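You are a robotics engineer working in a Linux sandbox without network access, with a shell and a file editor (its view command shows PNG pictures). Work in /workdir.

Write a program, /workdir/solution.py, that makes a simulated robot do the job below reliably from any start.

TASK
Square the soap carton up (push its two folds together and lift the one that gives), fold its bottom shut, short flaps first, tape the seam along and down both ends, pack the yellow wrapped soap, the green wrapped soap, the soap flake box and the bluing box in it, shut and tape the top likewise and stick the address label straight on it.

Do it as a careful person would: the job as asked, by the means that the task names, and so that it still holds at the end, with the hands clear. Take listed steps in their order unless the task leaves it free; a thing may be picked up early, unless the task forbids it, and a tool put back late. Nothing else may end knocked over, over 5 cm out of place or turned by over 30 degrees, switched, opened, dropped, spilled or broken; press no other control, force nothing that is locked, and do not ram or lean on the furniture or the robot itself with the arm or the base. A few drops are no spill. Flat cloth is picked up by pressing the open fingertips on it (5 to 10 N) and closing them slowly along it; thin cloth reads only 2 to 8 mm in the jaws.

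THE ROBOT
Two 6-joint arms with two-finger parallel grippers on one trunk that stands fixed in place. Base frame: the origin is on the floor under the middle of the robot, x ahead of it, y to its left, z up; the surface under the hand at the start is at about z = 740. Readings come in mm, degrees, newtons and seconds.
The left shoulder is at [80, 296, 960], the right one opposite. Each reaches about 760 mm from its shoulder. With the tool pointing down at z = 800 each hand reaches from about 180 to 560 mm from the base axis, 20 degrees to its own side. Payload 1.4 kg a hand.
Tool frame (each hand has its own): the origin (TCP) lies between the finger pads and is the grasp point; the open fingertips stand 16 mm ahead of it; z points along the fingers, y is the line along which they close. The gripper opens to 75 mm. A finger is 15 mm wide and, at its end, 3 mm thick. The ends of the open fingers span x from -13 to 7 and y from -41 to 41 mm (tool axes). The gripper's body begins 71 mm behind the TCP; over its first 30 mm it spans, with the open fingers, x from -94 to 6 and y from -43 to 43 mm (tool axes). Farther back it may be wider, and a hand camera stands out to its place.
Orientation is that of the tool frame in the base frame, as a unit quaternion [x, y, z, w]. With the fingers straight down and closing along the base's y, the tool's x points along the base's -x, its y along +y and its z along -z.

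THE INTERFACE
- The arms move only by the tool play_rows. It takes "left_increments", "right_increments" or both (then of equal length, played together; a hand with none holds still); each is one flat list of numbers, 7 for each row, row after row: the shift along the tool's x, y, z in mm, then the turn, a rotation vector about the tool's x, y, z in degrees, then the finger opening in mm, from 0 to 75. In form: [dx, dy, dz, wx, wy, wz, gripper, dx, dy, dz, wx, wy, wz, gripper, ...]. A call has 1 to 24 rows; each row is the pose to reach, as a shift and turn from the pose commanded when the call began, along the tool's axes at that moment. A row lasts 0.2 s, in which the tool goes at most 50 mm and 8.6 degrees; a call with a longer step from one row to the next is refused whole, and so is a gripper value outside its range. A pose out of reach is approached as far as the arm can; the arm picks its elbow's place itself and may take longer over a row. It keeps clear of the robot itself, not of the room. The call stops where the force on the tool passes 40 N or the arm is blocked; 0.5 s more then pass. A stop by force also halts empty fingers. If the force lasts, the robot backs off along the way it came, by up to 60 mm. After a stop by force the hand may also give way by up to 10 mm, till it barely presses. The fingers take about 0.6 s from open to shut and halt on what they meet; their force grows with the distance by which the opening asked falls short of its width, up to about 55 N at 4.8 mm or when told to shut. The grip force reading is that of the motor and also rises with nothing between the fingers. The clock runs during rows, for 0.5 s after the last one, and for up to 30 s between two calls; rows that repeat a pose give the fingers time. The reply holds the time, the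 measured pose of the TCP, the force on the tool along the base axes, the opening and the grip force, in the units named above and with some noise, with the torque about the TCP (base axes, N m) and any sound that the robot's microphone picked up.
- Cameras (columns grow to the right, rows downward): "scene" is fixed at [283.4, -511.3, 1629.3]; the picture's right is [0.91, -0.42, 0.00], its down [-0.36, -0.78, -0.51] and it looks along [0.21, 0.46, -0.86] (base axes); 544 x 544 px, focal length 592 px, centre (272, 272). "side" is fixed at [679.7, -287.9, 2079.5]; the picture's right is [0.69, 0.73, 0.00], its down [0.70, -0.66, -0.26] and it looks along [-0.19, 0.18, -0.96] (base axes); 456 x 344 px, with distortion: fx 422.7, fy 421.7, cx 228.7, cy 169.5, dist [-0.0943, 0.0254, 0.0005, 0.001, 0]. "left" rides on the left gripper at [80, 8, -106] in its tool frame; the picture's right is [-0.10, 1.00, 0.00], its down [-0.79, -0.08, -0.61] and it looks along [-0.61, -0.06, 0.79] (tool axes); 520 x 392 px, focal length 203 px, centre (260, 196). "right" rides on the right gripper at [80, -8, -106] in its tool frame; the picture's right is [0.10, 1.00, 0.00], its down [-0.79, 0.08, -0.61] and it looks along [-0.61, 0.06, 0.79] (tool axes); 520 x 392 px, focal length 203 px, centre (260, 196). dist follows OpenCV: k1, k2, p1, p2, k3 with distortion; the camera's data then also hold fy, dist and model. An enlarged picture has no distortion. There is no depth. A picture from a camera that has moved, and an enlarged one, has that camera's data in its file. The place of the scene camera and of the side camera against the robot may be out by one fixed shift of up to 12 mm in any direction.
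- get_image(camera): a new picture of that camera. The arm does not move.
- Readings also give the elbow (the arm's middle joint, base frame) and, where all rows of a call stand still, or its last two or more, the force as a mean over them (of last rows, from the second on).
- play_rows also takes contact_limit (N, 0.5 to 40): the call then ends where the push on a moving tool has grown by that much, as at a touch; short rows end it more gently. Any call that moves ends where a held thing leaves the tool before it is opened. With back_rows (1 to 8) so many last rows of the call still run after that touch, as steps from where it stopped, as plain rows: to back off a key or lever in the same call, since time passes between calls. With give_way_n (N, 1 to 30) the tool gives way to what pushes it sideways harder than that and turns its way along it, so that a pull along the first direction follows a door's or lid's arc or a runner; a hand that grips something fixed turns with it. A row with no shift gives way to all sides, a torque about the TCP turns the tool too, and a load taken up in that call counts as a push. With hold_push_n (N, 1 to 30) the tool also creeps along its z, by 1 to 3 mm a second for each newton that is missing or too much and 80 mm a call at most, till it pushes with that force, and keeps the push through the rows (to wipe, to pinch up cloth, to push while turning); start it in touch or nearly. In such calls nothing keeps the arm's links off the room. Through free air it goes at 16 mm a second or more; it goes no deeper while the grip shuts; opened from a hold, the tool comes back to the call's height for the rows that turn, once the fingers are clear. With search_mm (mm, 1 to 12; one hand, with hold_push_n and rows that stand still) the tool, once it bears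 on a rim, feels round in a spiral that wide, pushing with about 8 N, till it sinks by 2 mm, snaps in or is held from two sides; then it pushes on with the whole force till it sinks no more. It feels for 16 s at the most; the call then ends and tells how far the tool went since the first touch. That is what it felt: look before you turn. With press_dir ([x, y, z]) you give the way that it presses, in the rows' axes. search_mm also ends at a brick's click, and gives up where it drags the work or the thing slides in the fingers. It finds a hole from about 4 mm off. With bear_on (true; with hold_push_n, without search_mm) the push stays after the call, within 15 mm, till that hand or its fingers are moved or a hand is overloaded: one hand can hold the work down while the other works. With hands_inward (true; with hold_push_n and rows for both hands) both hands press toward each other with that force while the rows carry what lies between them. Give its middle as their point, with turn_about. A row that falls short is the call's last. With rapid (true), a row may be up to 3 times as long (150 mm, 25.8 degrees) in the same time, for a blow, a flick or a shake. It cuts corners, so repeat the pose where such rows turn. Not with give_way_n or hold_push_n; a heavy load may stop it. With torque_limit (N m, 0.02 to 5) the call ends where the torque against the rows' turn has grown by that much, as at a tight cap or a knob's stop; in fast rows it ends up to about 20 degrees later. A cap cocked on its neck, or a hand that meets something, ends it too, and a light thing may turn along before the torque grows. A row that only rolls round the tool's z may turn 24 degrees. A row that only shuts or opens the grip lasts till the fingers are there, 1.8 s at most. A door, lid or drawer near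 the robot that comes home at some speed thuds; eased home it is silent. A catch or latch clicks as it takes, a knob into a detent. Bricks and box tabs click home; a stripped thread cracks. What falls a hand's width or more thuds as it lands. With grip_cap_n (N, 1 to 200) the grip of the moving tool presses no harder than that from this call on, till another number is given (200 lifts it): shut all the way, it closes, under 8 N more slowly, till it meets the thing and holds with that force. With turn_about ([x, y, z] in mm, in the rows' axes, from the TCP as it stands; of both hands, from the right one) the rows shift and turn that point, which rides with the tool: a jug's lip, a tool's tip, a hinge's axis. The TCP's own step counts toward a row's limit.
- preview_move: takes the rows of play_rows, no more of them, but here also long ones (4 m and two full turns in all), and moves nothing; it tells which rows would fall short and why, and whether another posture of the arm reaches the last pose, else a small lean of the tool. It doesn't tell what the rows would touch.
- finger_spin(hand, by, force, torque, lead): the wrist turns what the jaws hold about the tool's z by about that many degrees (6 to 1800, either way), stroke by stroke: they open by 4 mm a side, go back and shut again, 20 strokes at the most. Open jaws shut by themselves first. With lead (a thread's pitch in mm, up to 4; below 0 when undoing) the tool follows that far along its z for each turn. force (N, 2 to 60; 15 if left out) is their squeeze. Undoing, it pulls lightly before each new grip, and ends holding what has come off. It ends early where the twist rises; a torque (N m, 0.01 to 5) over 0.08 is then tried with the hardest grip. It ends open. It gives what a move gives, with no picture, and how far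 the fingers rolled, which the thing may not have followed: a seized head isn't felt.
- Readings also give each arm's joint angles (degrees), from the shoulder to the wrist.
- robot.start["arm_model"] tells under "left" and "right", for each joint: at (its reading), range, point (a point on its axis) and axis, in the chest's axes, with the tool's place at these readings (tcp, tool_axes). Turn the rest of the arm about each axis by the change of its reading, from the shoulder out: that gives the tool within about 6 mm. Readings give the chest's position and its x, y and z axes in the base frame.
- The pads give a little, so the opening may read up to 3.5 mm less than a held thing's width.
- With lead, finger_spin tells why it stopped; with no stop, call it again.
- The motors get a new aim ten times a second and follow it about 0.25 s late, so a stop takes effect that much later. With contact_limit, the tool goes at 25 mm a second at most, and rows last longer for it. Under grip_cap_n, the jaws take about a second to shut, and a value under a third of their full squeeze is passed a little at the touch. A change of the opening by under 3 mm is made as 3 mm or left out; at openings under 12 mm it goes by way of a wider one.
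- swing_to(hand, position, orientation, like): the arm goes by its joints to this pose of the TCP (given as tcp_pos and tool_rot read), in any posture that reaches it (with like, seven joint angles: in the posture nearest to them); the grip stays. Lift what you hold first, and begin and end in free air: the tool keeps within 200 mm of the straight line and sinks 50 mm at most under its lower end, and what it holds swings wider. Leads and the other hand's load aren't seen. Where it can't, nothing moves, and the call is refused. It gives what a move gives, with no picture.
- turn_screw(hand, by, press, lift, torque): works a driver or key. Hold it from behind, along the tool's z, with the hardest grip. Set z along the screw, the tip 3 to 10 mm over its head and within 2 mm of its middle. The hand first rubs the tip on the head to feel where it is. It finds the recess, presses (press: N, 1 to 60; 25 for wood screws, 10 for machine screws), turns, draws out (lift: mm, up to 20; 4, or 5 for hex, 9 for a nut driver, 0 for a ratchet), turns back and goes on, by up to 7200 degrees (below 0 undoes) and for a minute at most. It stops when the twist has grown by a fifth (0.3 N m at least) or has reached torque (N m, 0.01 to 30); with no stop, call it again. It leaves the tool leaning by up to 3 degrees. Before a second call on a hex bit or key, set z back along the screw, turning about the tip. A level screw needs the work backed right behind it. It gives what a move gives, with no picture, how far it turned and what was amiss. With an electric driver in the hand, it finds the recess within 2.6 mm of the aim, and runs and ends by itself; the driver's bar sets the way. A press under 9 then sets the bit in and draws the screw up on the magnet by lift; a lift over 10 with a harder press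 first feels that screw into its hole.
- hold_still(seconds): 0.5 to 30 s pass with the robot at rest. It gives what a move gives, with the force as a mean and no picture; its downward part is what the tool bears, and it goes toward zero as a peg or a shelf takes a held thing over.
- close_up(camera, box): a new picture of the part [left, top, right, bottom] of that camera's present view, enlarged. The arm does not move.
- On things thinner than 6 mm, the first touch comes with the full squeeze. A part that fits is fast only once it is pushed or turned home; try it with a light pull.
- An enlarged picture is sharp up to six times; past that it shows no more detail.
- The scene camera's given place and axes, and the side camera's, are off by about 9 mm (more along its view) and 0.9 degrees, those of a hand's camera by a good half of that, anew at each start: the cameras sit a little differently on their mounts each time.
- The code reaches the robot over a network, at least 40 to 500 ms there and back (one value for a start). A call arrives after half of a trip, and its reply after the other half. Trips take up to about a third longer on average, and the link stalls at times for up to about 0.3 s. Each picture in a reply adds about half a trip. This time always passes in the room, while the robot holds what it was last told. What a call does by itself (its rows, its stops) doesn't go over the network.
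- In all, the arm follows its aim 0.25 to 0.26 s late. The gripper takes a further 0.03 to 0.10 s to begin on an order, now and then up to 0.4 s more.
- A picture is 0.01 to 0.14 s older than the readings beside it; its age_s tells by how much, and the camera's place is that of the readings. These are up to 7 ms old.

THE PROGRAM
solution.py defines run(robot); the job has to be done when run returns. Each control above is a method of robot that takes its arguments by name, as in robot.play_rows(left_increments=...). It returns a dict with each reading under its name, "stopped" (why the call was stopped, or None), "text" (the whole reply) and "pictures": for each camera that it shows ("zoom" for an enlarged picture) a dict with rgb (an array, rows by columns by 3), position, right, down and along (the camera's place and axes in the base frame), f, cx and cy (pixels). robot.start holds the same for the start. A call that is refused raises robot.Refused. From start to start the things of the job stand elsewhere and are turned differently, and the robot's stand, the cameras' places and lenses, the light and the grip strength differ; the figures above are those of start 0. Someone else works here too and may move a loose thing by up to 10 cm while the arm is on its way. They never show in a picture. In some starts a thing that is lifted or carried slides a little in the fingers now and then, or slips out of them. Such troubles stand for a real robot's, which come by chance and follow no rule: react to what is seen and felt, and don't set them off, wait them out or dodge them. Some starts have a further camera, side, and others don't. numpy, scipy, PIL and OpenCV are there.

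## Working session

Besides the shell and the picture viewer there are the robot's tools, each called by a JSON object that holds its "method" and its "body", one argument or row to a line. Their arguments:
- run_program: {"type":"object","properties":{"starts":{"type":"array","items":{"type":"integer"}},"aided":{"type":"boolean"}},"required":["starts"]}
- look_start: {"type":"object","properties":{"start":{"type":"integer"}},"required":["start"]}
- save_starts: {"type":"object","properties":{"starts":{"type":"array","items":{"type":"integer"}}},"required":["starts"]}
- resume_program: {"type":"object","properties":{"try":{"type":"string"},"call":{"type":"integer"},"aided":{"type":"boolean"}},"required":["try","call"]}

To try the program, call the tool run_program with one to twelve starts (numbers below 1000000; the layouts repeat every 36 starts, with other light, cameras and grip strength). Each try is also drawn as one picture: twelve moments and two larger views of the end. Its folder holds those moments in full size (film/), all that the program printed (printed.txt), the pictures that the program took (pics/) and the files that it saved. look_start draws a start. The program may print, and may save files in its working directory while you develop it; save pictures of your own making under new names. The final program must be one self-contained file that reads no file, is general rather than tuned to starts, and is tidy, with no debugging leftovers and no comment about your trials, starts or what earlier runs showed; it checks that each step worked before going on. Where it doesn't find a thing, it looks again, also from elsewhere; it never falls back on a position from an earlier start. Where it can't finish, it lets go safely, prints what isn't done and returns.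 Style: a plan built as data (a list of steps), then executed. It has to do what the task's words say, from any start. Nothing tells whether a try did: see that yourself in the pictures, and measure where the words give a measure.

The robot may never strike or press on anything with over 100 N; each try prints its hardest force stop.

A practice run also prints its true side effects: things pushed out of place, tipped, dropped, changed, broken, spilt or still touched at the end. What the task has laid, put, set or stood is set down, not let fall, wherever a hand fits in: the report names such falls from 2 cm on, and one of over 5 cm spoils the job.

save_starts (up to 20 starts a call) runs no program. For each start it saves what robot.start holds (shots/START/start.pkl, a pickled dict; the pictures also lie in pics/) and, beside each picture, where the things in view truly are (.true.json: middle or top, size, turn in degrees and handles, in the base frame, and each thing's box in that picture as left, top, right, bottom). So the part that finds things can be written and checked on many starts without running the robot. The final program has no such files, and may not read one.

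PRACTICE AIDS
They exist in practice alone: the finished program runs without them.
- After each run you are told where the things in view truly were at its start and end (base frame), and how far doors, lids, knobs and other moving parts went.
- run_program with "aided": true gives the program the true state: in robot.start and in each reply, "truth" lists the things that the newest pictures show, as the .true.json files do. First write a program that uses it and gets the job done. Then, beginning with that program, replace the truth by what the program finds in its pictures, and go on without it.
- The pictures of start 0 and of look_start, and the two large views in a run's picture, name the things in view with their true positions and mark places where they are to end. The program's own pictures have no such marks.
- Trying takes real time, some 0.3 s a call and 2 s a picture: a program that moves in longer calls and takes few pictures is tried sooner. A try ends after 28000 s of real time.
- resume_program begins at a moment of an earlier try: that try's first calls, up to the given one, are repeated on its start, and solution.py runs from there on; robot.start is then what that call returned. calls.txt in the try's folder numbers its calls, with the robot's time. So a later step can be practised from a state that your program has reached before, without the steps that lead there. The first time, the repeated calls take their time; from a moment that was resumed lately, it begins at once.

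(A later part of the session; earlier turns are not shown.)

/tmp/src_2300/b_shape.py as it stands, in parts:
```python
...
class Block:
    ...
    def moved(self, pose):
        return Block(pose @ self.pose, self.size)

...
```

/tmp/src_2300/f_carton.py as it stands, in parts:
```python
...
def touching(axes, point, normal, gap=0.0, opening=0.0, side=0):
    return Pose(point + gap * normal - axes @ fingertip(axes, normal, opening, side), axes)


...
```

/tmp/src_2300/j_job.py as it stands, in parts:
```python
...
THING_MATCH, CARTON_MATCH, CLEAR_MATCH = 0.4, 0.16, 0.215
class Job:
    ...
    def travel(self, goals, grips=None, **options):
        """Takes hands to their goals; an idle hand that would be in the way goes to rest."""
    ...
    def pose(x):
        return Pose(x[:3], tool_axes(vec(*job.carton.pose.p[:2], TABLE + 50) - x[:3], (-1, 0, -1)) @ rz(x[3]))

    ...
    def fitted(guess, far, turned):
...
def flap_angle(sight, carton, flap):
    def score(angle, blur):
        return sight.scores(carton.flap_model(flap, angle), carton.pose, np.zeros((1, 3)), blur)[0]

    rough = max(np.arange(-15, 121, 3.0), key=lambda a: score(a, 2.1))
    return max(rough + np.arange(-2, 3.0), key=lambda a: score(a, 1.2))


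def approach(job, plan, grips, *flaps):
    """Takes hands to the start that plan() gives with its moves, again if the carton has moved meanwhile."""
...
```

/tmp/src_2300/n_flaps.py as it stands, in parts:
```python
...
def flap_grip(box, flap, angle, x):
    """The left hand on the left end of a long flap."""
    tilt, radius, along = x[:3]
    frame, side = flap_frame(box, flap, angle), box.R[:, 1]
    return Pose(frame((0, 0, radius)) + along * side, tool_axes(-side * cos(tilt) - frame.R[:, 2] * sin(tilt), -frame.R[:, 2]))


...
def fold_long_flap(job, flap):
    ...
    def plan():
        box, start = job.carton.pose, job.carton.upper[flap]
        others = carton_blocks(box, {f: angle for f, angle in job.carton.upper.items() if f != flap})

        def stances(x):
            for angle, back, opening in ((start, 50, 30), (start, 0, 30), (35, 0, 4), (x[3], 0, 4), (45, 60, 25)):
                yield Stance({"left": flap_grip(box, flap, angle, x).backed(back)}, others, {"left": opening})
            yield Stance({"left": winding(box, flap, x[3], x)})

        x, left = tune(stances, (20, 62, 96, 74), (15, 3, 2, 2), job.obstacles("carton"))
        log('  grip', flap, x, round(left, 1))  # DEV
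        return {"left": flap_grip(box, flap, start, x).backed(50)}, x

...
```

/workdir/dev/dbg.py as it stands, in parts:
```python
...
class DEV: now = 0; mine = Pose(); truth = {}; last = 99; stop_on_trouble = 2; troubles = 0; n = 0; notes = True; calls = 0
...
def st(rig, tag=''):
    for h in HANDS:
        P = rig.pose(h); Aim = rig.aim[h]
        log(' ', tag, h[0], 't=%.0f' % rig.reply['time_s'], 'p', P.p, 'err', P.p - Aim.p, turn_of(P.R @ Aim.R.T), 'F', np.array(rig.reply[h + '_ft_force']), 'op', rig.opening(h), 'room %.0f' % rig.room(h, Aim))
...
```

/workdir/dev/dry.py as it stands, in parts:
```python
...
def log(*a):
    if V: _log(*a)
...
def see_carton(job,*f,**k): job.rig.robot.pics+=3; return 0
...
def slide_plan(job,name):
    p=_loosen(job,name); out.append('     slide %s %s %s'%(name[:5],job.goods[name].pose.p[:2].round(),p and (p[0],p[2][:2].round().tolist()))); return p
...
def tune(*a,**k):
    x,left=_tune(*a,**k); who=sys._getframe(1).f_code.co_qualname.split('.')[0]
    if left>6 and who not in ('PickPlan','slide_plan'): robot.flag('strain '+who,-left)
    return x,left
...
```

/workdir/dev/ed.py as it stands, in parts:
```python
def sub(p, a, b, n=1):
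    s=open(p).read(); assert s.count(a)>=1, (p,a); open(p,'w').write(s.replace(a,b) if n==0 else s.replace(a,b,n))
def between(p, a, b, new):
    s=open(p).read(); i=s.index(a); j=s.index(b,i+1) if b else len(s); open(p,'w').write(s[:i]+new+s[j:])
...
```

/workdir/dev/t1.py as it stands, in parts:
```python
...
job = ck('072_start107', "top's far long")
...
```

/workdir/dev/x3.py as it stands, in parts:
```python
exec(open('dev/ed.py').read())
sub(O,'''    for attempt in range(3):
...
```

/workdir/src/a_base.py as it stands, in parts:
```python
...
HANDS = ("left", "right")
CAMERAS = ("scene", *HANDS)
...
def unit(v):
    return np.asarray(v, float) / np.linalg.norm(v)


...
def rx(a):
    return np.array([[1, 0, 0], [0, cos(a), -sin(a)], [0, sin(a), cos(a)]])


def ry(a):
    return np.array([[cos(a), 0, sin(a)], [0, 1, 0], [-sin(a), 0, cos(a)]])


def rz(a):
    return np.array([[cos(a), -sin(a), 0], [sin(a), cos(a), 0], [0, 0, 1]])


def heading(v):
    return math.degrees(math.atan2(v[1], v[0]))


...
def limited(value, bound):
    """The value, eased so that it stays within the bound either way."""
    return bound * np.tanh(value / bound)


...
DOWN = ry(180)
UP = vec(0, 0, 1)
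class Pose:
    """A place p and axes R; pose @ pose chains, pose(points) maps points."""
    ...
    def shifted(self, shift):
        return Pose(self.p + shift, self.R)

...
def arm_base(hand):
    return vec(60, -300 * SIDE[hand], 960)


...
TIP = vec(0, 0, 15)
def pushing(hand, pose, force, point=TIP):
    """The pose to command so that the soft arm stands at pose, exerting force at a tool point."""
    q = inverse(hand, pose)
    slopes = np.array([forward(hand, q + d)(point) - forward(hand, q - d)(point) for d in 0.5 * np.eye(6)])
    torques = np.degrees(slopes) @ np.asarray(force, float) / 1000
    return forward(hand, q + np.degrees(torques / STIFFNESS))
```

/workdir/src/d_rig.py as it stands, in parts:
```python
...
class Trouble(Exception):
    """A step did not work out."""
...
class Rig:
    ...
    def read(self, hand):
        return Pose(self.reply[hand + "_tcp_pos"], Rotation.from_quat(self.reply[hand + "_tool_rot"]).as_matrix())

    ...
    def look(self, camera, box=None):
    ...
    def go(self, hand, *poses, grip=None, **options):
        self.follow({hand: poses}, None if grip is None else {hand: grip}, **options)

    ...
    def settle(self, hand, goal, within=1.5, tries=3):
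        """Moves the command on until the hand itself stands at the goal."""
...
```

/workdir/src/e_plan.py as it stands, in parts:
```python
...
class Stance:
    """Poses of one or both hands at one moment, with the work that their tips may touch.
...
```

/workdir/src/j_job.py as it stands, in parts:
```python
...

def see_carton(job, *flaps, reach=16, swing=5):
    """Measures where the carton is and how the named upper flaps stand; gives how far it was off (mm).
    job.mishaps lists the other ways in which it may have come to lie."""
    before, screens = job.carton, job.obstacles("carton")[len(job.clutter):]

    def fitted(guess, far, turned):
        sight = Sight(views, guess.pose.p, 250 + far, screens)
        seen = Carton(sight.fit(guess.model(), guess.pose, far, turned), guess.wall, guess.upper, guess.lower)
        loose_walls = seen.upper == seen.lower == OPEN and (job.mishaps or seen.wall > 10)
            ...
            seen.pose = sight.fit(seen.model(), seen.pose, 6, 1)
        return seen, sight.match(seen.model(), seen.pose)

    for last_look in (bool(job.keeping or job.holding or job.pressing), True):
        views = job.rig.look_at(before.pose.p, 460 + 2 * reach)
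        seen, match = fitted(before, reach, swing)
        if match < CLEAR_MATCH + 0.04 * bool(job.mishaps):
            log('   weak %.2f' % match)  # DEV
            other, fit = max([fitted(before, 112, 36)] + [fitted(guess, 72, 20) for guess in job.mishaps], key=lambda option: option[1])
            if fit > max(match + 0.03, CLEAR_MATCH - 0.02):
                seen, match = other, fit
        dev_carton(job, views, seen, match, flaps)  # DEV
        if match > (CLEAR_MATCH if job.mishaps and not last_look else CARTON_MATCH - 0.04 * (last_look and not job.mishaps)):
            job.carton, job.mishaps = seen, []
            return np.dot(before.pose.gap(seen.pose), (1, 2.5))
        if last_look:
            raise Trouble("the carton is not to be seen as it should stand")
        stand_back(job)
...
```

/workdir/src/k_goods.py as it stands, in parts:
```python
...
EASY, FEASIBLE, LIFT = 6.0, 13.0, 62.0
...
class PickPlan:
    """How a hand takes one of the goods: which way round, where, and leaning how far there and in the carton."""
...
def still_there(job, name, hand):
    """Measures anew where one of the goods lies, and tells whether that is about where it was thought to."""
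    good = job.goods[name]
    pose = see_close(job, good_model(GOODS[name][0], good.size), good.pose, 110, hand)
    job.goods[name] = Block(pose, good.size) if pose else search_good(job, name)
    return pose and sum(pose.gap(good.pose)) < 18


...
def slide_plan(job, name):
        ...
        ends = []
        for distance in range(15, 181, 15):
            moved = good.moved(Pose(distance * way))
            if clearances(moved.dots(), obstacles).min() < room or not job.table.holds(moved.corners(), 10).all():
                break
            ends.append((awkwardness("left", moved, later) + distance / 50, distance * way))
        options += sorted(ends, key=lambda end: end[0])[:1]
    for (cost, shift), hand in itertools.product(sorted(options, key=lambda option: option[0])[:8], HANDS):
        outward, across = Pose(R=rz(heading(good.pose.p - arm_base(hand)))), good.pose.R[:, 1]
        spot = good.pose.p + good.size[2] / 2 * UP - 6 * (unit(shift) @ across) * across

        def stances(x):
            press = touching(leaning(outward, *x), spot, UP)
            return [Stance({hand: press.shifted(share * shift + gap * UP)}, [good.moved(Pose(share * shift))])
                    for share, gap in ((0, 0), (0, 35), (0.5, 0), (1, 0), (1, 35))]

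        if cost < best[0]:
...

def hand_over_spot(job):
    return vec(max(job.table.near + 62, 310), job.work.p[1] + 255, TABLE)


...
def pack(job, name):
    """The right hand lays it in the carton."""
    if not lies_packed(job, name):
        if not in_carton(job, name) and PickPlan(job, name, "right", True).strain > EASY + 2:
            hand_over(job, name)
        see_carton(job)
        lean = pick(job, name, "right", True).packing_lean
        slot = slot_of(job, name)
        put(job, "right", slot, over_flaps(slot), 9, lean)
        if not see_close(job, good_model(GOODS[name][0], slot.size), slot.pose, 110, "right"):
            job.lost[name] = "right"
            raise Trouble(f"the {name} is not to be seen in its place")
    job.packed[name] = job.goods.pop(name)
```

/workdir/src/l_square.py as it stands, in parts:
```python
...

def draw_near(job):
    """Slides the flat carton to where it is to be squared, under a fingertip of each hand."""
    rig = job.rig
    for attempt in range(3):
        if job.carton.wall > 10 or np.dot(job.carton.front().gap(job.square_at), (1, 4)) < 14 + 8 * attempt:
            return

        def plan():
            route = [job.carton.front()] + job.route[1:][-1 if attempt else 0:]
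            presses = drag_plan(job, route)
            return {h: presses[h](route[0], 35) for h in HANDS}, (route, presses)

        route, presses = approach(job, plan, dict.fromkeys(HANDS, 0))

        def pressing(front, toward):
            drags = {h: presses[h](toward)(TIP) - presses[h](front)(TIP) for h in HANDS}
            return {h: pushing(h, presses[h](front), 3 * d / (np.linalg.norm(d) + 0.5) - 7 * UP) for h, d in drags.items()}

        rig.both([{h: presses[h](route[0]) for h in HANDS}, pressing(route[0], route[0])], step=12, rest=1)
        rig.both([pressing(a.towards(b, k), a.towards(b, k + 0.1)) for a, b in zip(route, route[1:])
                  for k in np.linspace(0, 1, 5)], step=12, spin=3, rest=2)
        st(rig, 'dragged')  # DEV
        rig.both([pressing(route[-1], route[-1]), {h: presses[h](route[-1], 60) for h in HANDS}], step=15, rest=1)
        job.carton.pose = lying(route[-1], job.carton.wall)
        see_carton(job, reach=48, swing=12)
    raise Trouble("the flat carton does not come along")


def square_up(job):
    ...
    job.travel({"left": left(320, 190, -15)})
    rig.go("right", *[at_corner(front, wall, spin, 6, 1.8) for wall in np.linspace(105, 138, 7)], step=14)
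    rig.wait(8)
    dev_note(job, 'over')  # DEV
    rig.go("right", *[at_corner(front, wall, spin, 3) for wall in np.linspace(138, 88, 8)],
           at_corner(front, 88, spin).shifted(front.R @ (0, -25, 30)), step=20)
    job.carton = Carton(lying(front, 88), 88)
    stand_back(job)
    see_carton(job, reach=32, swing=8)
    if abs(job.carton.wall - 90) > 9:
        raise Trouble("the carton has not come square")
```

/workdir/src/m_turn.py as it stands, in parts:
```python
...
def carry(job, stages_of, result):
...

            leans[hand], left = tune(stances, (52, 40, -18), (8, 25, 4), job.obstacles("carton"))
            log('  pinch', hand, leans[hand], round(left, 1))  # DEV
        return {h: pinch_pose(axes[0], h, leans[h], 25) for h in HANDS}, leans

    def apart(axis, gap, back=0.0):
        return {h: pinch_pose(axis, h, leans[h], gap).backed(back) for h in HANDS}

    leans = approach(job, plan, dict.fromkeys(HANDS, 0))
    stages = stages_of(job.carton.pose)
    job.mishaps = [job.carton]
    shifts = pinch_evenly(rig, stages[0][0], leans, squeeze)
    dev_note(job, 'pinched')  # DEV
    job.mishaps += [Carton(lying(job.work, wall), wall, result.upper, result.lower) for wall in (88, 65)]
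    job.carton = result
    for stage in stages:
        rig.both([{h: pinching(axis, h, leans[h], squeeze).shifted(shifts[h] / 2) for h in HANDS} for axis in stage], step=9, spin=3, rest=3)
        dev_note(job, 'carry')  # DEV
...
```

```bash
cd /workdir; cp -r src /tmp/src_0010; cat > /tmp/e.py <<'EOF'
exec(open('dev/ed.py').read())
sub('src/n_flaps.py', '''    tilt, radius, along = x[:3]
''', '''    tilt, radius, along = x[0], 62 + limited(x[1], 10), 96 + limited(x[2], 13)
''')
sub('src/n_flaps.py', '(20, 62, 96, 74), (15, 3, 2, 2)', '(20, 0, 0, 74), (15, 3, 2, 1.6)')
sub('src/j_job.py', '''    rough = max(np.arange(-15, 121, 3.0), key=lambda a: score(a, 2.1))
''', '''    angles = np.arange(-15, 121 if flap in HANDS else 58, 3.0)
    rough = max(angles, key=lambda a: score(a, 2.1) * (1.5 if abs(a - carton.upper[flap]) < 13 else 1))
''')
sub('src/k_goods.py', '.strain > EASY + 2:', '.strain > EASY:')
between('src/k_goods.py', '''        outward, across = Pose(R=rz(heading(good.pose.p - arm_base(hand))))''', '''def hand_over_spot''', '''        outward, across = heading(good.pose.p - arm_base(hand)), good.pose.R[:, 1]
        spot = good.pose.p + good.size[2] / 2 * UP - 6 * (unit(shift) @ across) * across

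        def press(x):
            return touching(rz(outward + x[0]) @ rx(x[1]) @ ry(limited(x[2], 28)) @ DOWN, spot, UP)

        def stances(x):
            return [Stance({hand: press(x).shifted(share * shift + gap * UP)}, [good.moved(Pose(share * shift))])
                    for share, gap in ((0, 0), (0, 35), (0.5, 0), (1, 0), (1, 35))]

        if cost < best[0]:
            x, left = tune(stances, (0, 0, -15), (40, 14, 14), obstacles, [(75, -55, -15), (-75, 55, -15)])
            if left < FEASIBLE and cost + left / 2 < best[0]:
                best = cost + left / 2, (hand, press(x), shift)
                log('   slide', name[:6], hand, shift, x, round(cost, 1), round(left, 1))  # DEV
    return best[1]


def slide(rig, hand, press, shift):
    """Presses with the very tip, which grips, and draws it along until it is there or slips off; gives how far it came."""
    rig.go(hand, press.shifted(14 * UP), step=15, rest=1)
    rig.settle(hand, press.shifted(14 * UP), within=3, tries=2)
    rig.go(hand, press, pushing(hand, press, -4.5 * UP), step=8, rest=1)
    st(rig, 'on top')  # DEV
    for share in np.linspace(0, 1, 2 + int(np.linalg.norm(shift) / 24))[1:]:
        rig.go(hand, pushing(hand, press.shifted(share * shift), 2 * unit(shift) - 4.5 * UP), step=10, rest=2 * int(share))
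        if rig.pose(hand)(TIP)[2] < press(TIP)[2] - 14:
            break
    st(rig, 'slid')  # DEV
    at = press.shifted((rig.pose(hand)(TIP) - press(TIP)) * (1, 1, 0))
    rig.go(hand, at, at.shifted(45 * UP), step=12, rest=2)
    return at.p - press.p


def loosen(job, name):
    """Slides one of the goods under a fingertip until it is easy to take; gives the strain that is left."""
    for attempt in range(6):
        strained = PickPlan(job, name, "left").strain
        plan = strained > EASY and attempt < 5 and slide_plan(job, name)
        if not plan:
            return strained
        (hand, press, shift), before = plan, job.goods[name]
        job.travel({hand: press.shifted(35 * UP)}, {hand: 0}, rest=3)
        if still_there(job, name, hand):
            shift = slide(job.rig, hand, press.shifted(job.goods[name].pose.p - before.pose.p), shift)
            job.goods[name] = job.goods[name].moved(Pose(shift))
            still_there(job, name, hand)


''')
EOF
python3 /tmp/e.py; cat dev/ed.py; sed -n 165,215p src/k_goods.py; cat dev/dry.py
```

```text
def sub(p, a, b, n=1):
    s=open(p).read(); assert s.count(a)>=1, (p,a); open(p,'w').write(s.replace(a,b) if n==0 else s.replace(a,b,n))
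def between(p, a, b, new):
    s=open(p).read(); i=s.index(a); j=s.index(b,i+1) if b else len(s); open(p,'w').write(s[:i]+new+s[j:])
A,B,C,D,E,F,G,H,I,J,K,L,M,N,O,P,Y=['/workdir/src/%s.py'%n for n in 'a_base b_shape c_calib d_rig e_plan f_carton g_gun h_see i_things j_job k_goods l_square m_turn n_flaps o_tape p_label y_run'.split()]
        ends = []
        for distance in range(15, 181, 15):
            moved = good.moved(Pose(distance * way))
            if clearances(moved.dots(), obstacles).min() < room or not job.table.holds(moved.corners(), 10).all():
                break
            ends.append((awkwardness("left", moved, later) + distance / 50, distance * way))
        options += sorted(ends, key=lambda end: end[0])[:1]
    for (cost, shift), hand in itertools.product(sorted(options, key=lambda option: option[0])[:8], HANDS):
        outward, across = heading(good.pose.p - arm_base(hand)), good.pose.R[:, 1]
        spot = good.pose.p + good.size[2] / 2 * UP - 6 * (unit(shift) @ across) * across

        def press(x):
            return touching(rz(outward + x[0]) @ rx(x[1]) @ ry(limited(x[2], 28)) @ DOWN, spot, UP)

        def stances(x):
            return [Stance({hand: press(x).shifted(share * shift + gap * UP)}, [good.moved(Pose(share * shift))])
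                    for share, gap in ((0, 0), (0, 35), (0.5, 0), (1, 0), (1, 35))]

        if cost < best[0]:
            x, left = tune(stances, (0, 0, -15), (40, 14, 14), obstacles, [(75, -55, -15), (-75, 55, -15)])
            if left < FEASIBLE and cost + left / 2 < best[0]:
                best = cost + left / 2, (hand, press(x), shift)
                log('   slide', name[:6], hand, shift, x, round(cost, 1), round(left, 1))  # DEV
    return best[1]


def slide(rig, hand, press, shift):
    """Presses with the very tip, which grips, and draws it along until it is there or slips off; gives how far it came."""
    rig.go(hand, press.shifted(14 * UP), step=15, rest=1)
    rig.settle(hand, press.shifted(14 * UP), within=3, tries=2)
    rig.go(hand, press, pushing(hand, press, -4.5 * UP), step=8, rest=1)
    st(rig, 'on top')  # DEV
    for share in np.linspace(0, 1, 2 + int(np.linalg.norm(shift) / 24))[1:]:
        rig.go(hand, pushing(hand, press.shifted(share * shift), 2 * unit(shift) - 4.5 * UP), step=10, rest=2 * int(share))
        if rig.pose(hand)(TIP)[2] < press(TIP)[2] - 14:
            break
    st(rig, 'slid')  # DEV
    at = press.shifted((rig.pose(hand)(TIP) - press(TIP)) * (1, 1, 0))
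    rig.go(hand, at, at.shifted(45 * UP), step=12, rest=2)
    return at.p - press.p


def loosen(job, name):
    """Slides one of the goods under a fingertip until it is easy to take; gives the strain that is left."""
    for attempt in range(6):
        strained = PickPlan(job, name, "left").strain
        plan = strained > EASY and attempt < 5 and slide_plan(job, name)
        if not plan:
            return strained
        (hand, press, shift), before = plan, job.goods[name]
        job.travel({hand: press.shifted(35 * UP)}, {hand: 0}, rest=3)
import sys
exec(open('/workdir/dev/lib.py').read())
V=int(os.environ.get('V',0)); DEV.notes=False; DEV.now=0
_log=log
def log(*a):
    if V: _log(*a)
def where(): return '/'.join('%s:%d'%(f.name,f.lineno) for f in traceback.extract_stack() if f.filename[-14:-3].count('_') and f.filename.startswith('/workdir/src') and 'd_rig' not in f.filename)[-34:]
class Fake:
    class Refused(Exception): pass
    def __init__(s):
        s.P={'left':Pose((317,235,1004),DOWN),'right':Pose((271,-17,958),DOWN)}; s.g={h:75. for h in HANDS}; s.t=0; s.job=None; s.pics=0; s.bad={}
        s.start=s.reply(); s.start['pictures']={'scene':dict(rgb=np.zeros((8,8,3),np.uint8),f=1,cx=1,cy=1,position=(0,0,0),right=(1,0,0),down=(0,1,0),along=(0,0,1))}
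    def reply(s):
        r=dict(time_s=s.t,stopped=None,text='heard: rip\n' if s.job and s.job.holding.get('right',(0,))[0]=='gun' else '',pictures={})
        if r['text'] and 'rip' in s.job.rig.heard and s.job.rig.aim['right'].p[2]>1 and getattr(s,'cut',0): r['text']='heard: snap'
        for h in HANDS:
            r[h+'_tcp_pos']=s.P[h].p; r[h+'_tool_rot']=Rotation.from_matrix(s.P[h].R).as_quat(); r[h+'_ft_force']=(0,0,0); r[h+'_joint angles']=[0]*7
            o=s.g[h]
            if o==0 and s.job:
                j=s.job; p=s.P[h].p
                if h in j.holding: n=j.holding[h][0]; o=21.8 if n=='gun' else .4 if n=='label' else GOODS[n][1][1]
                elif any(np.linalg.norm(g.pose.p-p)<40 for g in j.goods.values()): o=min(j.goods.values(),key=lambda g:np.linalg.norm(g.pose.p-p)).size[1]
                elif np.linalg.norm(j.gun((-205,30,0))-p)<50: o=21.8
                elif s.what.endswith('long flap'): o=2.6
                elif 'label' in s.what: o=.4
            r[h+'_opening']=o
        return r
    def flag(s,k,v):
        if k.startswith('limit') and v>-2 or k=='arms' and ('label' in s.what and v>-8 or v>4) or k=='l~robot' and v>-9 or k=='strain fold_long_flap' and v>-10.5: return
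        s.bad[k]=min(s.bad.get(k,99),round(v))
    def play_rows(s,**k):
        rows={h:np.reshape(k[h+'_increments'],(-1,7)) for h in HANDS if h+'_increments' in k}; P0=dict(s.P); j=s.job
        for i in range(len(next(iter(rows.values())))):
            for h,r in rows.items():
                P=P0[h]@Pose(r[i,:3],turn(r[i,3:6])); a,b=s.P[h].gap(P); assert a<50.01 and b<8.61,(a,b); s.P[h]=P; s.g[h]=r[i,6]
            s.t+=.2
            if not j.carton: continue
            B={}
            for h in HANDS:
                P=j.rig.to_true(h,s.P[h]); q=inverse(h,P); B[h]=np.vstack([hand_balls(h,P,round(s.g[h]),q),placed(P,j.rig.held[h])])
                if h in rows:
                    room=j.rig.room(h,s.P[h])
                    if room<1: s.flag('limit %s J%d'%(h[0],1+np.minimum(q-SAFE_RANGE[:,0],SAFE_RANGE[:,1]-q).argmin()),room)
                    for n,bl in dict(j.things(),clutter=j.clutter,robot=ROBOT).items():
                        if n=='carton': continue
                        c=clearances(B[h],bl)
                        if c.min()<3 and not (c.argmin()<len(FINGER_BALLS)*2 and (n[:6] in s.what or n=='gun' and 'tape' in s.what or n=='feeder' and 'label' in s.what or n in GOODS and (s.what in ('make room','bring the goods within reach') or s.what.startswith('pack')))): s.flag('%s~%s'%(h[0],n[:7])+('(%d)@%s'%(c.argmin()-2*len(FINGER_BALLS),where()) if V else ''),c.min())
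            d=balls_apart(B['left'],B['right']).min()
            if d<10: s.flag('arms',d)
        s.t+=1.0; return s.reply()
    def hold_still(s,seconds): s.t+=seconds; return s.reply()
def survey_stub(job):
    job.__dict__.update(pload('dev/jobs/%d.pkl'%LAYOUT)); 
    for h in HANDS: job.rig.robot.P[h]=forward(h,SURVEY[h][-1])
    job.rig.reply=job.rig.robot.reply()
    for h in HANDS: job.rig.told[h]=job.rig.read(h); job.rig.aim[h]=job.rig.pose(h); job.rig.led[h]=inverse(h,job.rig.aim[h])
def teleport(job):
    for h in HANDS: job.rig.robot.P[h]=REST[h]
    job.rig.reply=job.rig.robot.reply()
    for h in HANDS: job.rig.told[h]=job.rig.read(h); job.rig.aim[h]=job.rig.pose(h); job.rig.led[h]=inverse(h,job.rig.aim[h])
def see_carton(job,*f,**k): job.rig.robot.pics+=3; return 0
def see_close(job,model,guess,size,hand): job.rig.robot.pics+=2; return guess

def tape_shows(job): return True
_loosen=slide_plan
def slide_plan(job,name):
    p=_loosen(job,name); out.append('     slide %s %s %s'%(name[:5],job.goods[name].pose.p[:2].round(),p and (p[0],p[2][:2].round().tolist()))); return p
_put=put
def put(job,hand,place,*a):
    if hand=='left': MOVES.append(job.holding[hand][0][0]+('' if robot.what.startswith('pack') else '*'))
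    _put(job,hand,place,*a)
def check_stub(job): stand_back(job)
def dev_gun(job,tag): job.rig.robot.cut=tag=='bottom'
def dev_note(job,tag): pass
_tune=tune
def tune(*a,**k):
    x,left=_tune(*a,**k); who=sys._getframe(1).f_code.co_qualname.split('.')[0]
    if left>6 and who not in ('PickPlan','slide_plan'): robot.flag('strain '+who,-left)
    return x,left
for LAYOUT in [int(a) for a in sys.argv[1:]] or sorted(int(os.path.basename(f)[:-4]) for f in glob.glob('dev/jobs/*.pkl')):
    robot=Fake(); job=robot.job=Job(robot); out=[]; MOVES=[]; c0=time.process_time()
    for what,step,*args in PLAN[:int(os.environ.get("N",99))]:
        if os.environ.get('Q') and step not in (survey,make_room,draw_near,gather_goods,pack):
            if step==turn_upright: job.carton=at_work(job,SHUT); robot.what='x'; [setattr(robot,'job',None), None]; teleport(job); robot.job=job
            continue
        robot.what=what; robot.bad={}; t0=robot.t; c1=time.process_time(); log('---',what)
        try: {survey:survey_stub,check_label:check_stub}.get(step,step)(job,*args)
        except Trouble as e: pdump('dev/dry%d.pkl'%LAYOUT,job,robot); out.append('   TROUBLE %s: %s %s'%(what,e,[f.name for f in traceback.extract_tb(e.__traceback__)][1:])); break
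        finally:
            if robot.bad: out.append('   %s: %s'%(what,robot.bad))
        log('    t %.0f cpu %.1f'%(robot.t-t0,time.process_time()-c1))
    print('layout',LAYOUT,'sim %.0f s, %d pics, cpu %.0f'%(robot.t,robot.pics,time.process_time()-c0),*MOVES,*['\n'+o for o in out],flush=True)
```

```bash
cd /workdir; export OMP_NUM_THREADS=1 OPENBLAS_NUM_THREADS=1; cat > /tmp/e.py <<'EOF'
exec(open('dev/ed.py').read())
sub(L, '''def draw_near(job):
    """Slides the flat carton to where it is to be squared, under a fingertip of each hand."""
    rig = job.rig
    for attempt in range(3):
        if job.carton.wall > 10 or np.dot(job.carton.front().gap(job.square_at), (1, 4)) < 14 + 8 * attempt:
            return

        def plan():
            route = [job.carton.front()] + job.route[1:][-1 if attempt else 0:]
''', '''def flat_off(job, place):
    """How far the flat carton lies from a place; once it has opened, that no longer counts."""
    return np.dot(job.carton.front().gap(place), (1, 4)) * (job.carton.wall < 10)


def draw_near(job):
    """Slides the flat carton to where it is to be squared, under a fingertip of each hand."""
    rig = job.rig
    for attempt in range(4):
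        if flat_off(job, job.square_at) < 14 + 6 * attempt:
            return

        def plan():
            route = [job.carton.front()] + job.route[1 if flat_off(job, job.route[0]) < 40 else -1:]
''')
sub(L, '''    approach(job, plan, dict.fromkeys(HANDS, 0))
    front, start =''', '''    if flat_off(job, job.square_at) > 36:
        draw_near(job)
    approach(job, plan, dict.fromkeys(HANDS, 0))
    if flat_off(job, job.square_at) > 44:
        raise Trouble("the flat carton has been moved")
    front, start =''')
sub(J, 'def see_carton(job, *flaps, reach=16, swing=5):', 'def see_carton(job, *flaps, reach=16, swing=5, widely=False):')
sub(J, '''            other, fit = max([fitted(before, 112, 36)] + [fitted(guess, 72, 20) for guess in job.mishaps], key=lambda option: option[1])
''', '''            searches = [(before, 112, 36)] + [(guess, 72, 20) for guess in job.mishaps]
            if widely and match < CARTON_MATCH:
                views = [job.rig.look(camera) for camera in CAMERAS]
                searches += [(guess, 200, 60) for guess in (before, *job.mishaps)]
            other, fit = max((fitted(*search) for search in searches), key=lambda option: option[1])
''')
sub(Y, 'see_carton(job, reach=32, swing=8)', 'see_carton(job, reach=32, swing=8, widely=True)')
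EOF
python3 /tmp/e.py; (Q=1 python3 dev/dry.py 1 4 5 6 10 > /tmp/d1.txt 2>&1 &  Q=1 python3 dev/dry.py 14 22 23 35 19 > /tmp/d2.txt 2>&1; wait); cat /tmp/d1.txt /tmp/d2.txt
```

```text
layout 1 sim 389 s, 50 pics, cpu 38 s* b* y g s b 
     slide bluin [524.  46.] ('left', [-43.0, -12.0])
layout 4 sim 407 s, 54 pics, cpu 71 g* b* s* g s b 
   make room: {'l~yellow ': -2} 
     slide soap  [597. -80.] ('left', [-74.0, 74.0]) 
     slide soap  [551. -36.] ('right', [-104.0, 60.0]) 
   bring the goods within reach: {'l~feeder': -2, 'l~green w': 3}
layout 5 sim 371 s, 48 pics, cpu 43 y* y g s b 
     slide bluin [556. 278.] ('left', [-43.0, 12.0]) 
   pack the green wrapped soap: {'l~bluing ': -2}
layout 6 sim 443 s, 52 pics, cpu 51 y* s* b* y g s b 
     slide bluin [512.  20.] ('left', [-87.0, 23.0])
layout 10 sim 319 s, 46 pics, cpu 42 y* y g b 
     slide soap  [386.  72.] ('left', [4.0, 14.0])
layout 14 sim 475 s, 66 pics, cpu 74 b* s* y g s b 
     slide bluin [604. 104.] ('right', [-75.0, 0.0]) 
     slide soap  [724. -50.] ('right', [-120.0, 0.0]) 
     slide soap  [663. -55.] ('right', [-58.0, 16.0]) 
     slide soap  [608. -51.] ('left', [-43.0, 159.0]) 
     slide soap  [577.   4.] ('left', [-52.0, 30.0]) 
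   bring the goods within reach: {'l~feeder': -4}
layout 22 sim 388 s, 56 pics, cpu 49 y* y g s b 
     slide soap  [572. 104.] ('left', [-43.0, 159.0]) 
     slide soap  [546. 150.] ('left', [0.0, 105.0]) 
     slide soap  [535. 191.] ('left', [16.0, 58.0])
layout 23 sim 400 s, 50 pics, cpu 51 y* s* y g s b 
     slide bluin [620.  98.] ('left', [-37.0, 65.0])
layout 35 sim 422 s, 54 pics, cpu 58 g* b* y g s b 
     slide bluin [689. -68.] ('right', [-91.0, 52.0]) 
     slide bluin [637. -54.] ('right', [-75.0, 0.0]) 
   bring the goods within reach: {'r~yellow ': -4}
layout 19 sim 387 s, 46 pics, cpu 51 y* s* y g s b
```

```bash
cd /workdir; cat src/p_label.py; cat dev/opt.py; cat mk
```

```text
# ---------------------------------------------------------------- the label

LABEL_PLACE = Pose((-40, 5, LONG_HINGE + BOARD / 2), rz(-90))


def label_clamp(tilt):
    """The frame of the fingertips on the label's free end, in the label's frame; its x runs down between the pads."""
    return Pose((16 - LABEL[0] / 2, 0, 0), ry(tilt))


def label_grip(swing, side, flipped):
    """The left hand in the frame of its fingertips, swung aside in the plane of the pads."""
    axes = rz(-swing) @ tool_axes((1, 0, 0), (0, -1 if flipped else 1, 0))
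    return Pose(vec(0, limited(side, 20), 0) - axes @ vec(0, 0, 16), axes)


def laying_label(job, grip, tilt, forth, up):
    return job.carton.pose @ LABEL_PLACE @ Pose((forth, 0, up)) @ label_clamp(tilt) @ grip


def on_label(job, along, gap=0.0):
    """The closed right hand on the label as it lies on the carton."""
    box = job.carton.pose
    return touching(leaning(box, -25, -22, -60), (box @ LABEL_PLACE)((along, 0, 0)), UP, gap)


def label_plan(job):
    """The clamp and grip with which the hand keeps clear of the carton, at the feeder and in laying the label."""
    plans = []
    for flipped in (False, True):
        def stances(x):
            clamp, grip = label_clamp(25 + limited(x[2], 18)), label_grip(*x[:2], flipped)
            for back, up in ((55, 18), (25, 0), (0, 0), (50, 80)):
                pose = job.feeder @ Pose((-back, 0, up)) @ clamp @ grip
                yield Stance({"left": pose}, openings={"left": 22}, others=job.carton.blocks())
            for place in ((10, 8, 85), (10, 7, 38), (20, 3, 22), (30, 0, 6), (30, -75, 45)):
                yield Stance({"left": laying_label(job, grip, *place), "right": on_label(job, 42)}, job.carton.blocks())

        x, left = tune(stances, (0, 0, 0), (16, 9, 5), job.obstacles("feeder", "carton"), [(40, 10, 10), (-20, 10, 10)])
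        plans.append((left + np.abs(x) @ (0.06, 0, 0.2) + 2 * flipped, label_clamp(25 + limited(x[2], 18)), label_grip(*x[:2], flipped)))
        log('  label', flipped, x, round(left, 1))  # DEV
    return min(plans, key=lambda plan: plan[0])[1:]


def take_label(job):
    rig = job.rig
    for _ in range(3):
        expected, (clamp, grip) = job.feeder, label_plan(job)
        grasp = clamp @ grip
        job.travel({"left": expected @ Pose((-55, 0, 18)) @ grasp}, {"left": 22}, rest=2)
        pose = see_close(job, label_model(), expected, 180, "left")
        job.feeder = pose or search(job, find_label, "label")
        if pose and sum(pose.gap(expected)) < 18:
            break
    else:
        raise Trouble("the label does not stay in place")
    for back, step in ((25, 15), (0, 8)):
        pose = job.feeder @ Pose((-back, 0, 0)) @ grasp
        rig.go("left", pose, step=step, rest=1)
        rig.settle("left", pose)
    rig.set_grip("left", 0, rest=4, grip_cap_n=200)
    st(rig, 'label grip')  # DEV
    offset = job.feeder.inv()(rig.pose("left").p) - grasp.p
    rig.go("left", *[job.feeder @ Pose((-back, 0, up)) @ grasp for back, up in ((10, 10), (25, 25), (40, 45), (50, 80))], step=8)
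    st(rig, 'label off')  # DEV
    if rig.opening("left") < 0.15:
        raise Trouble("the fingers missed the label")
    balls = np.array([(x, y, (-57 - x) / 3, 14) for x in (-20, 15, 48) for y in (-26, 0, 26)])
    job.take_up("left", "label", label_clamp(25) @ grip.shifted(offset * (1, 1, 0)), balls)


def stick_label(job):
    """The left hand lays the label's far end on the carton, the right presses it on, and then all of it."""
    rig = job.rig
    if "left" not in job.holding:
        take_label(job)
    laying = functools.partial(laying_label, job, label_clamp(25).inv() @ job.holding["left"][1])
    finger = functools.partial(on_label, job)

    def press(along):
        rig.go("right", finger(along, 20), finger(along), pushing("right", finger(along), -6 * UP), step=13, rest=2)

    approach(job, lambda: ({"left": laying(10, 8, 85), "right": finger(110, 60)}, None), {"right": 0})
    rig.go("left", laying(10, 8, 62), step=12, rest=1)
    rig.settle("left", laying(10, 8, 62), within=1)
    lag = Pose(rig.aim["left"].p - rig.pose("left").p)
    rig.go("left", *[lag @ laying(*place) for place in ((10, 7, 38), (20, 3, 22), (30, 0, 6))], step=7, rest=1)
    press(42)
    rig.set_grip("left", 14, rest=2, may_stop=True)
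    job.let_be("left", None)
    rig.go("left", laying(30, -15, 6), step=5)
    rig.go("left", laying(30, -40, 8), laying(30, -75, 45), step=15)
    for along in (14, -14, -43):
        rig.go("right", rig.pose("right").shifted(10 * UP), step=14)
        press(along)
    rig.go("right", finger(-43, 30), finger(20, 80), step=20)


def check_label(job):
    stand_back(job)
    see_carton(job)
    goal = job.carton.pose @ LABEL_PLACE
    model = Model([Block(Pose(), LABEL)], 10)
    model.add_spots("white", 1.0, np.linspace(-50, 50, 8), (-33, 33), [0.2])
    pose, match = best_fit(job.rig.look_at(goal.p, 260), model, [goal], 140, 32, 30)
    log('label on carton', goal.inv()(pose.p), goal.gap(pose), match)  # DEV
    if match < THING_MATCH or goal.gap(pose)[1] > 8:
        raise Trouble("the label does not lie straight on the carton")
DEV.stop_on_trouble = 8
#!/bin/sh
cd /workdir; cat src/[a-y]_*.py dev/dbg.py "$@" > solution.py; python3 -m py_compile solution.py; date +%T
```

```bash
cd /workdir; ./mk dev/opt.py
```

```text
00:15:48
```

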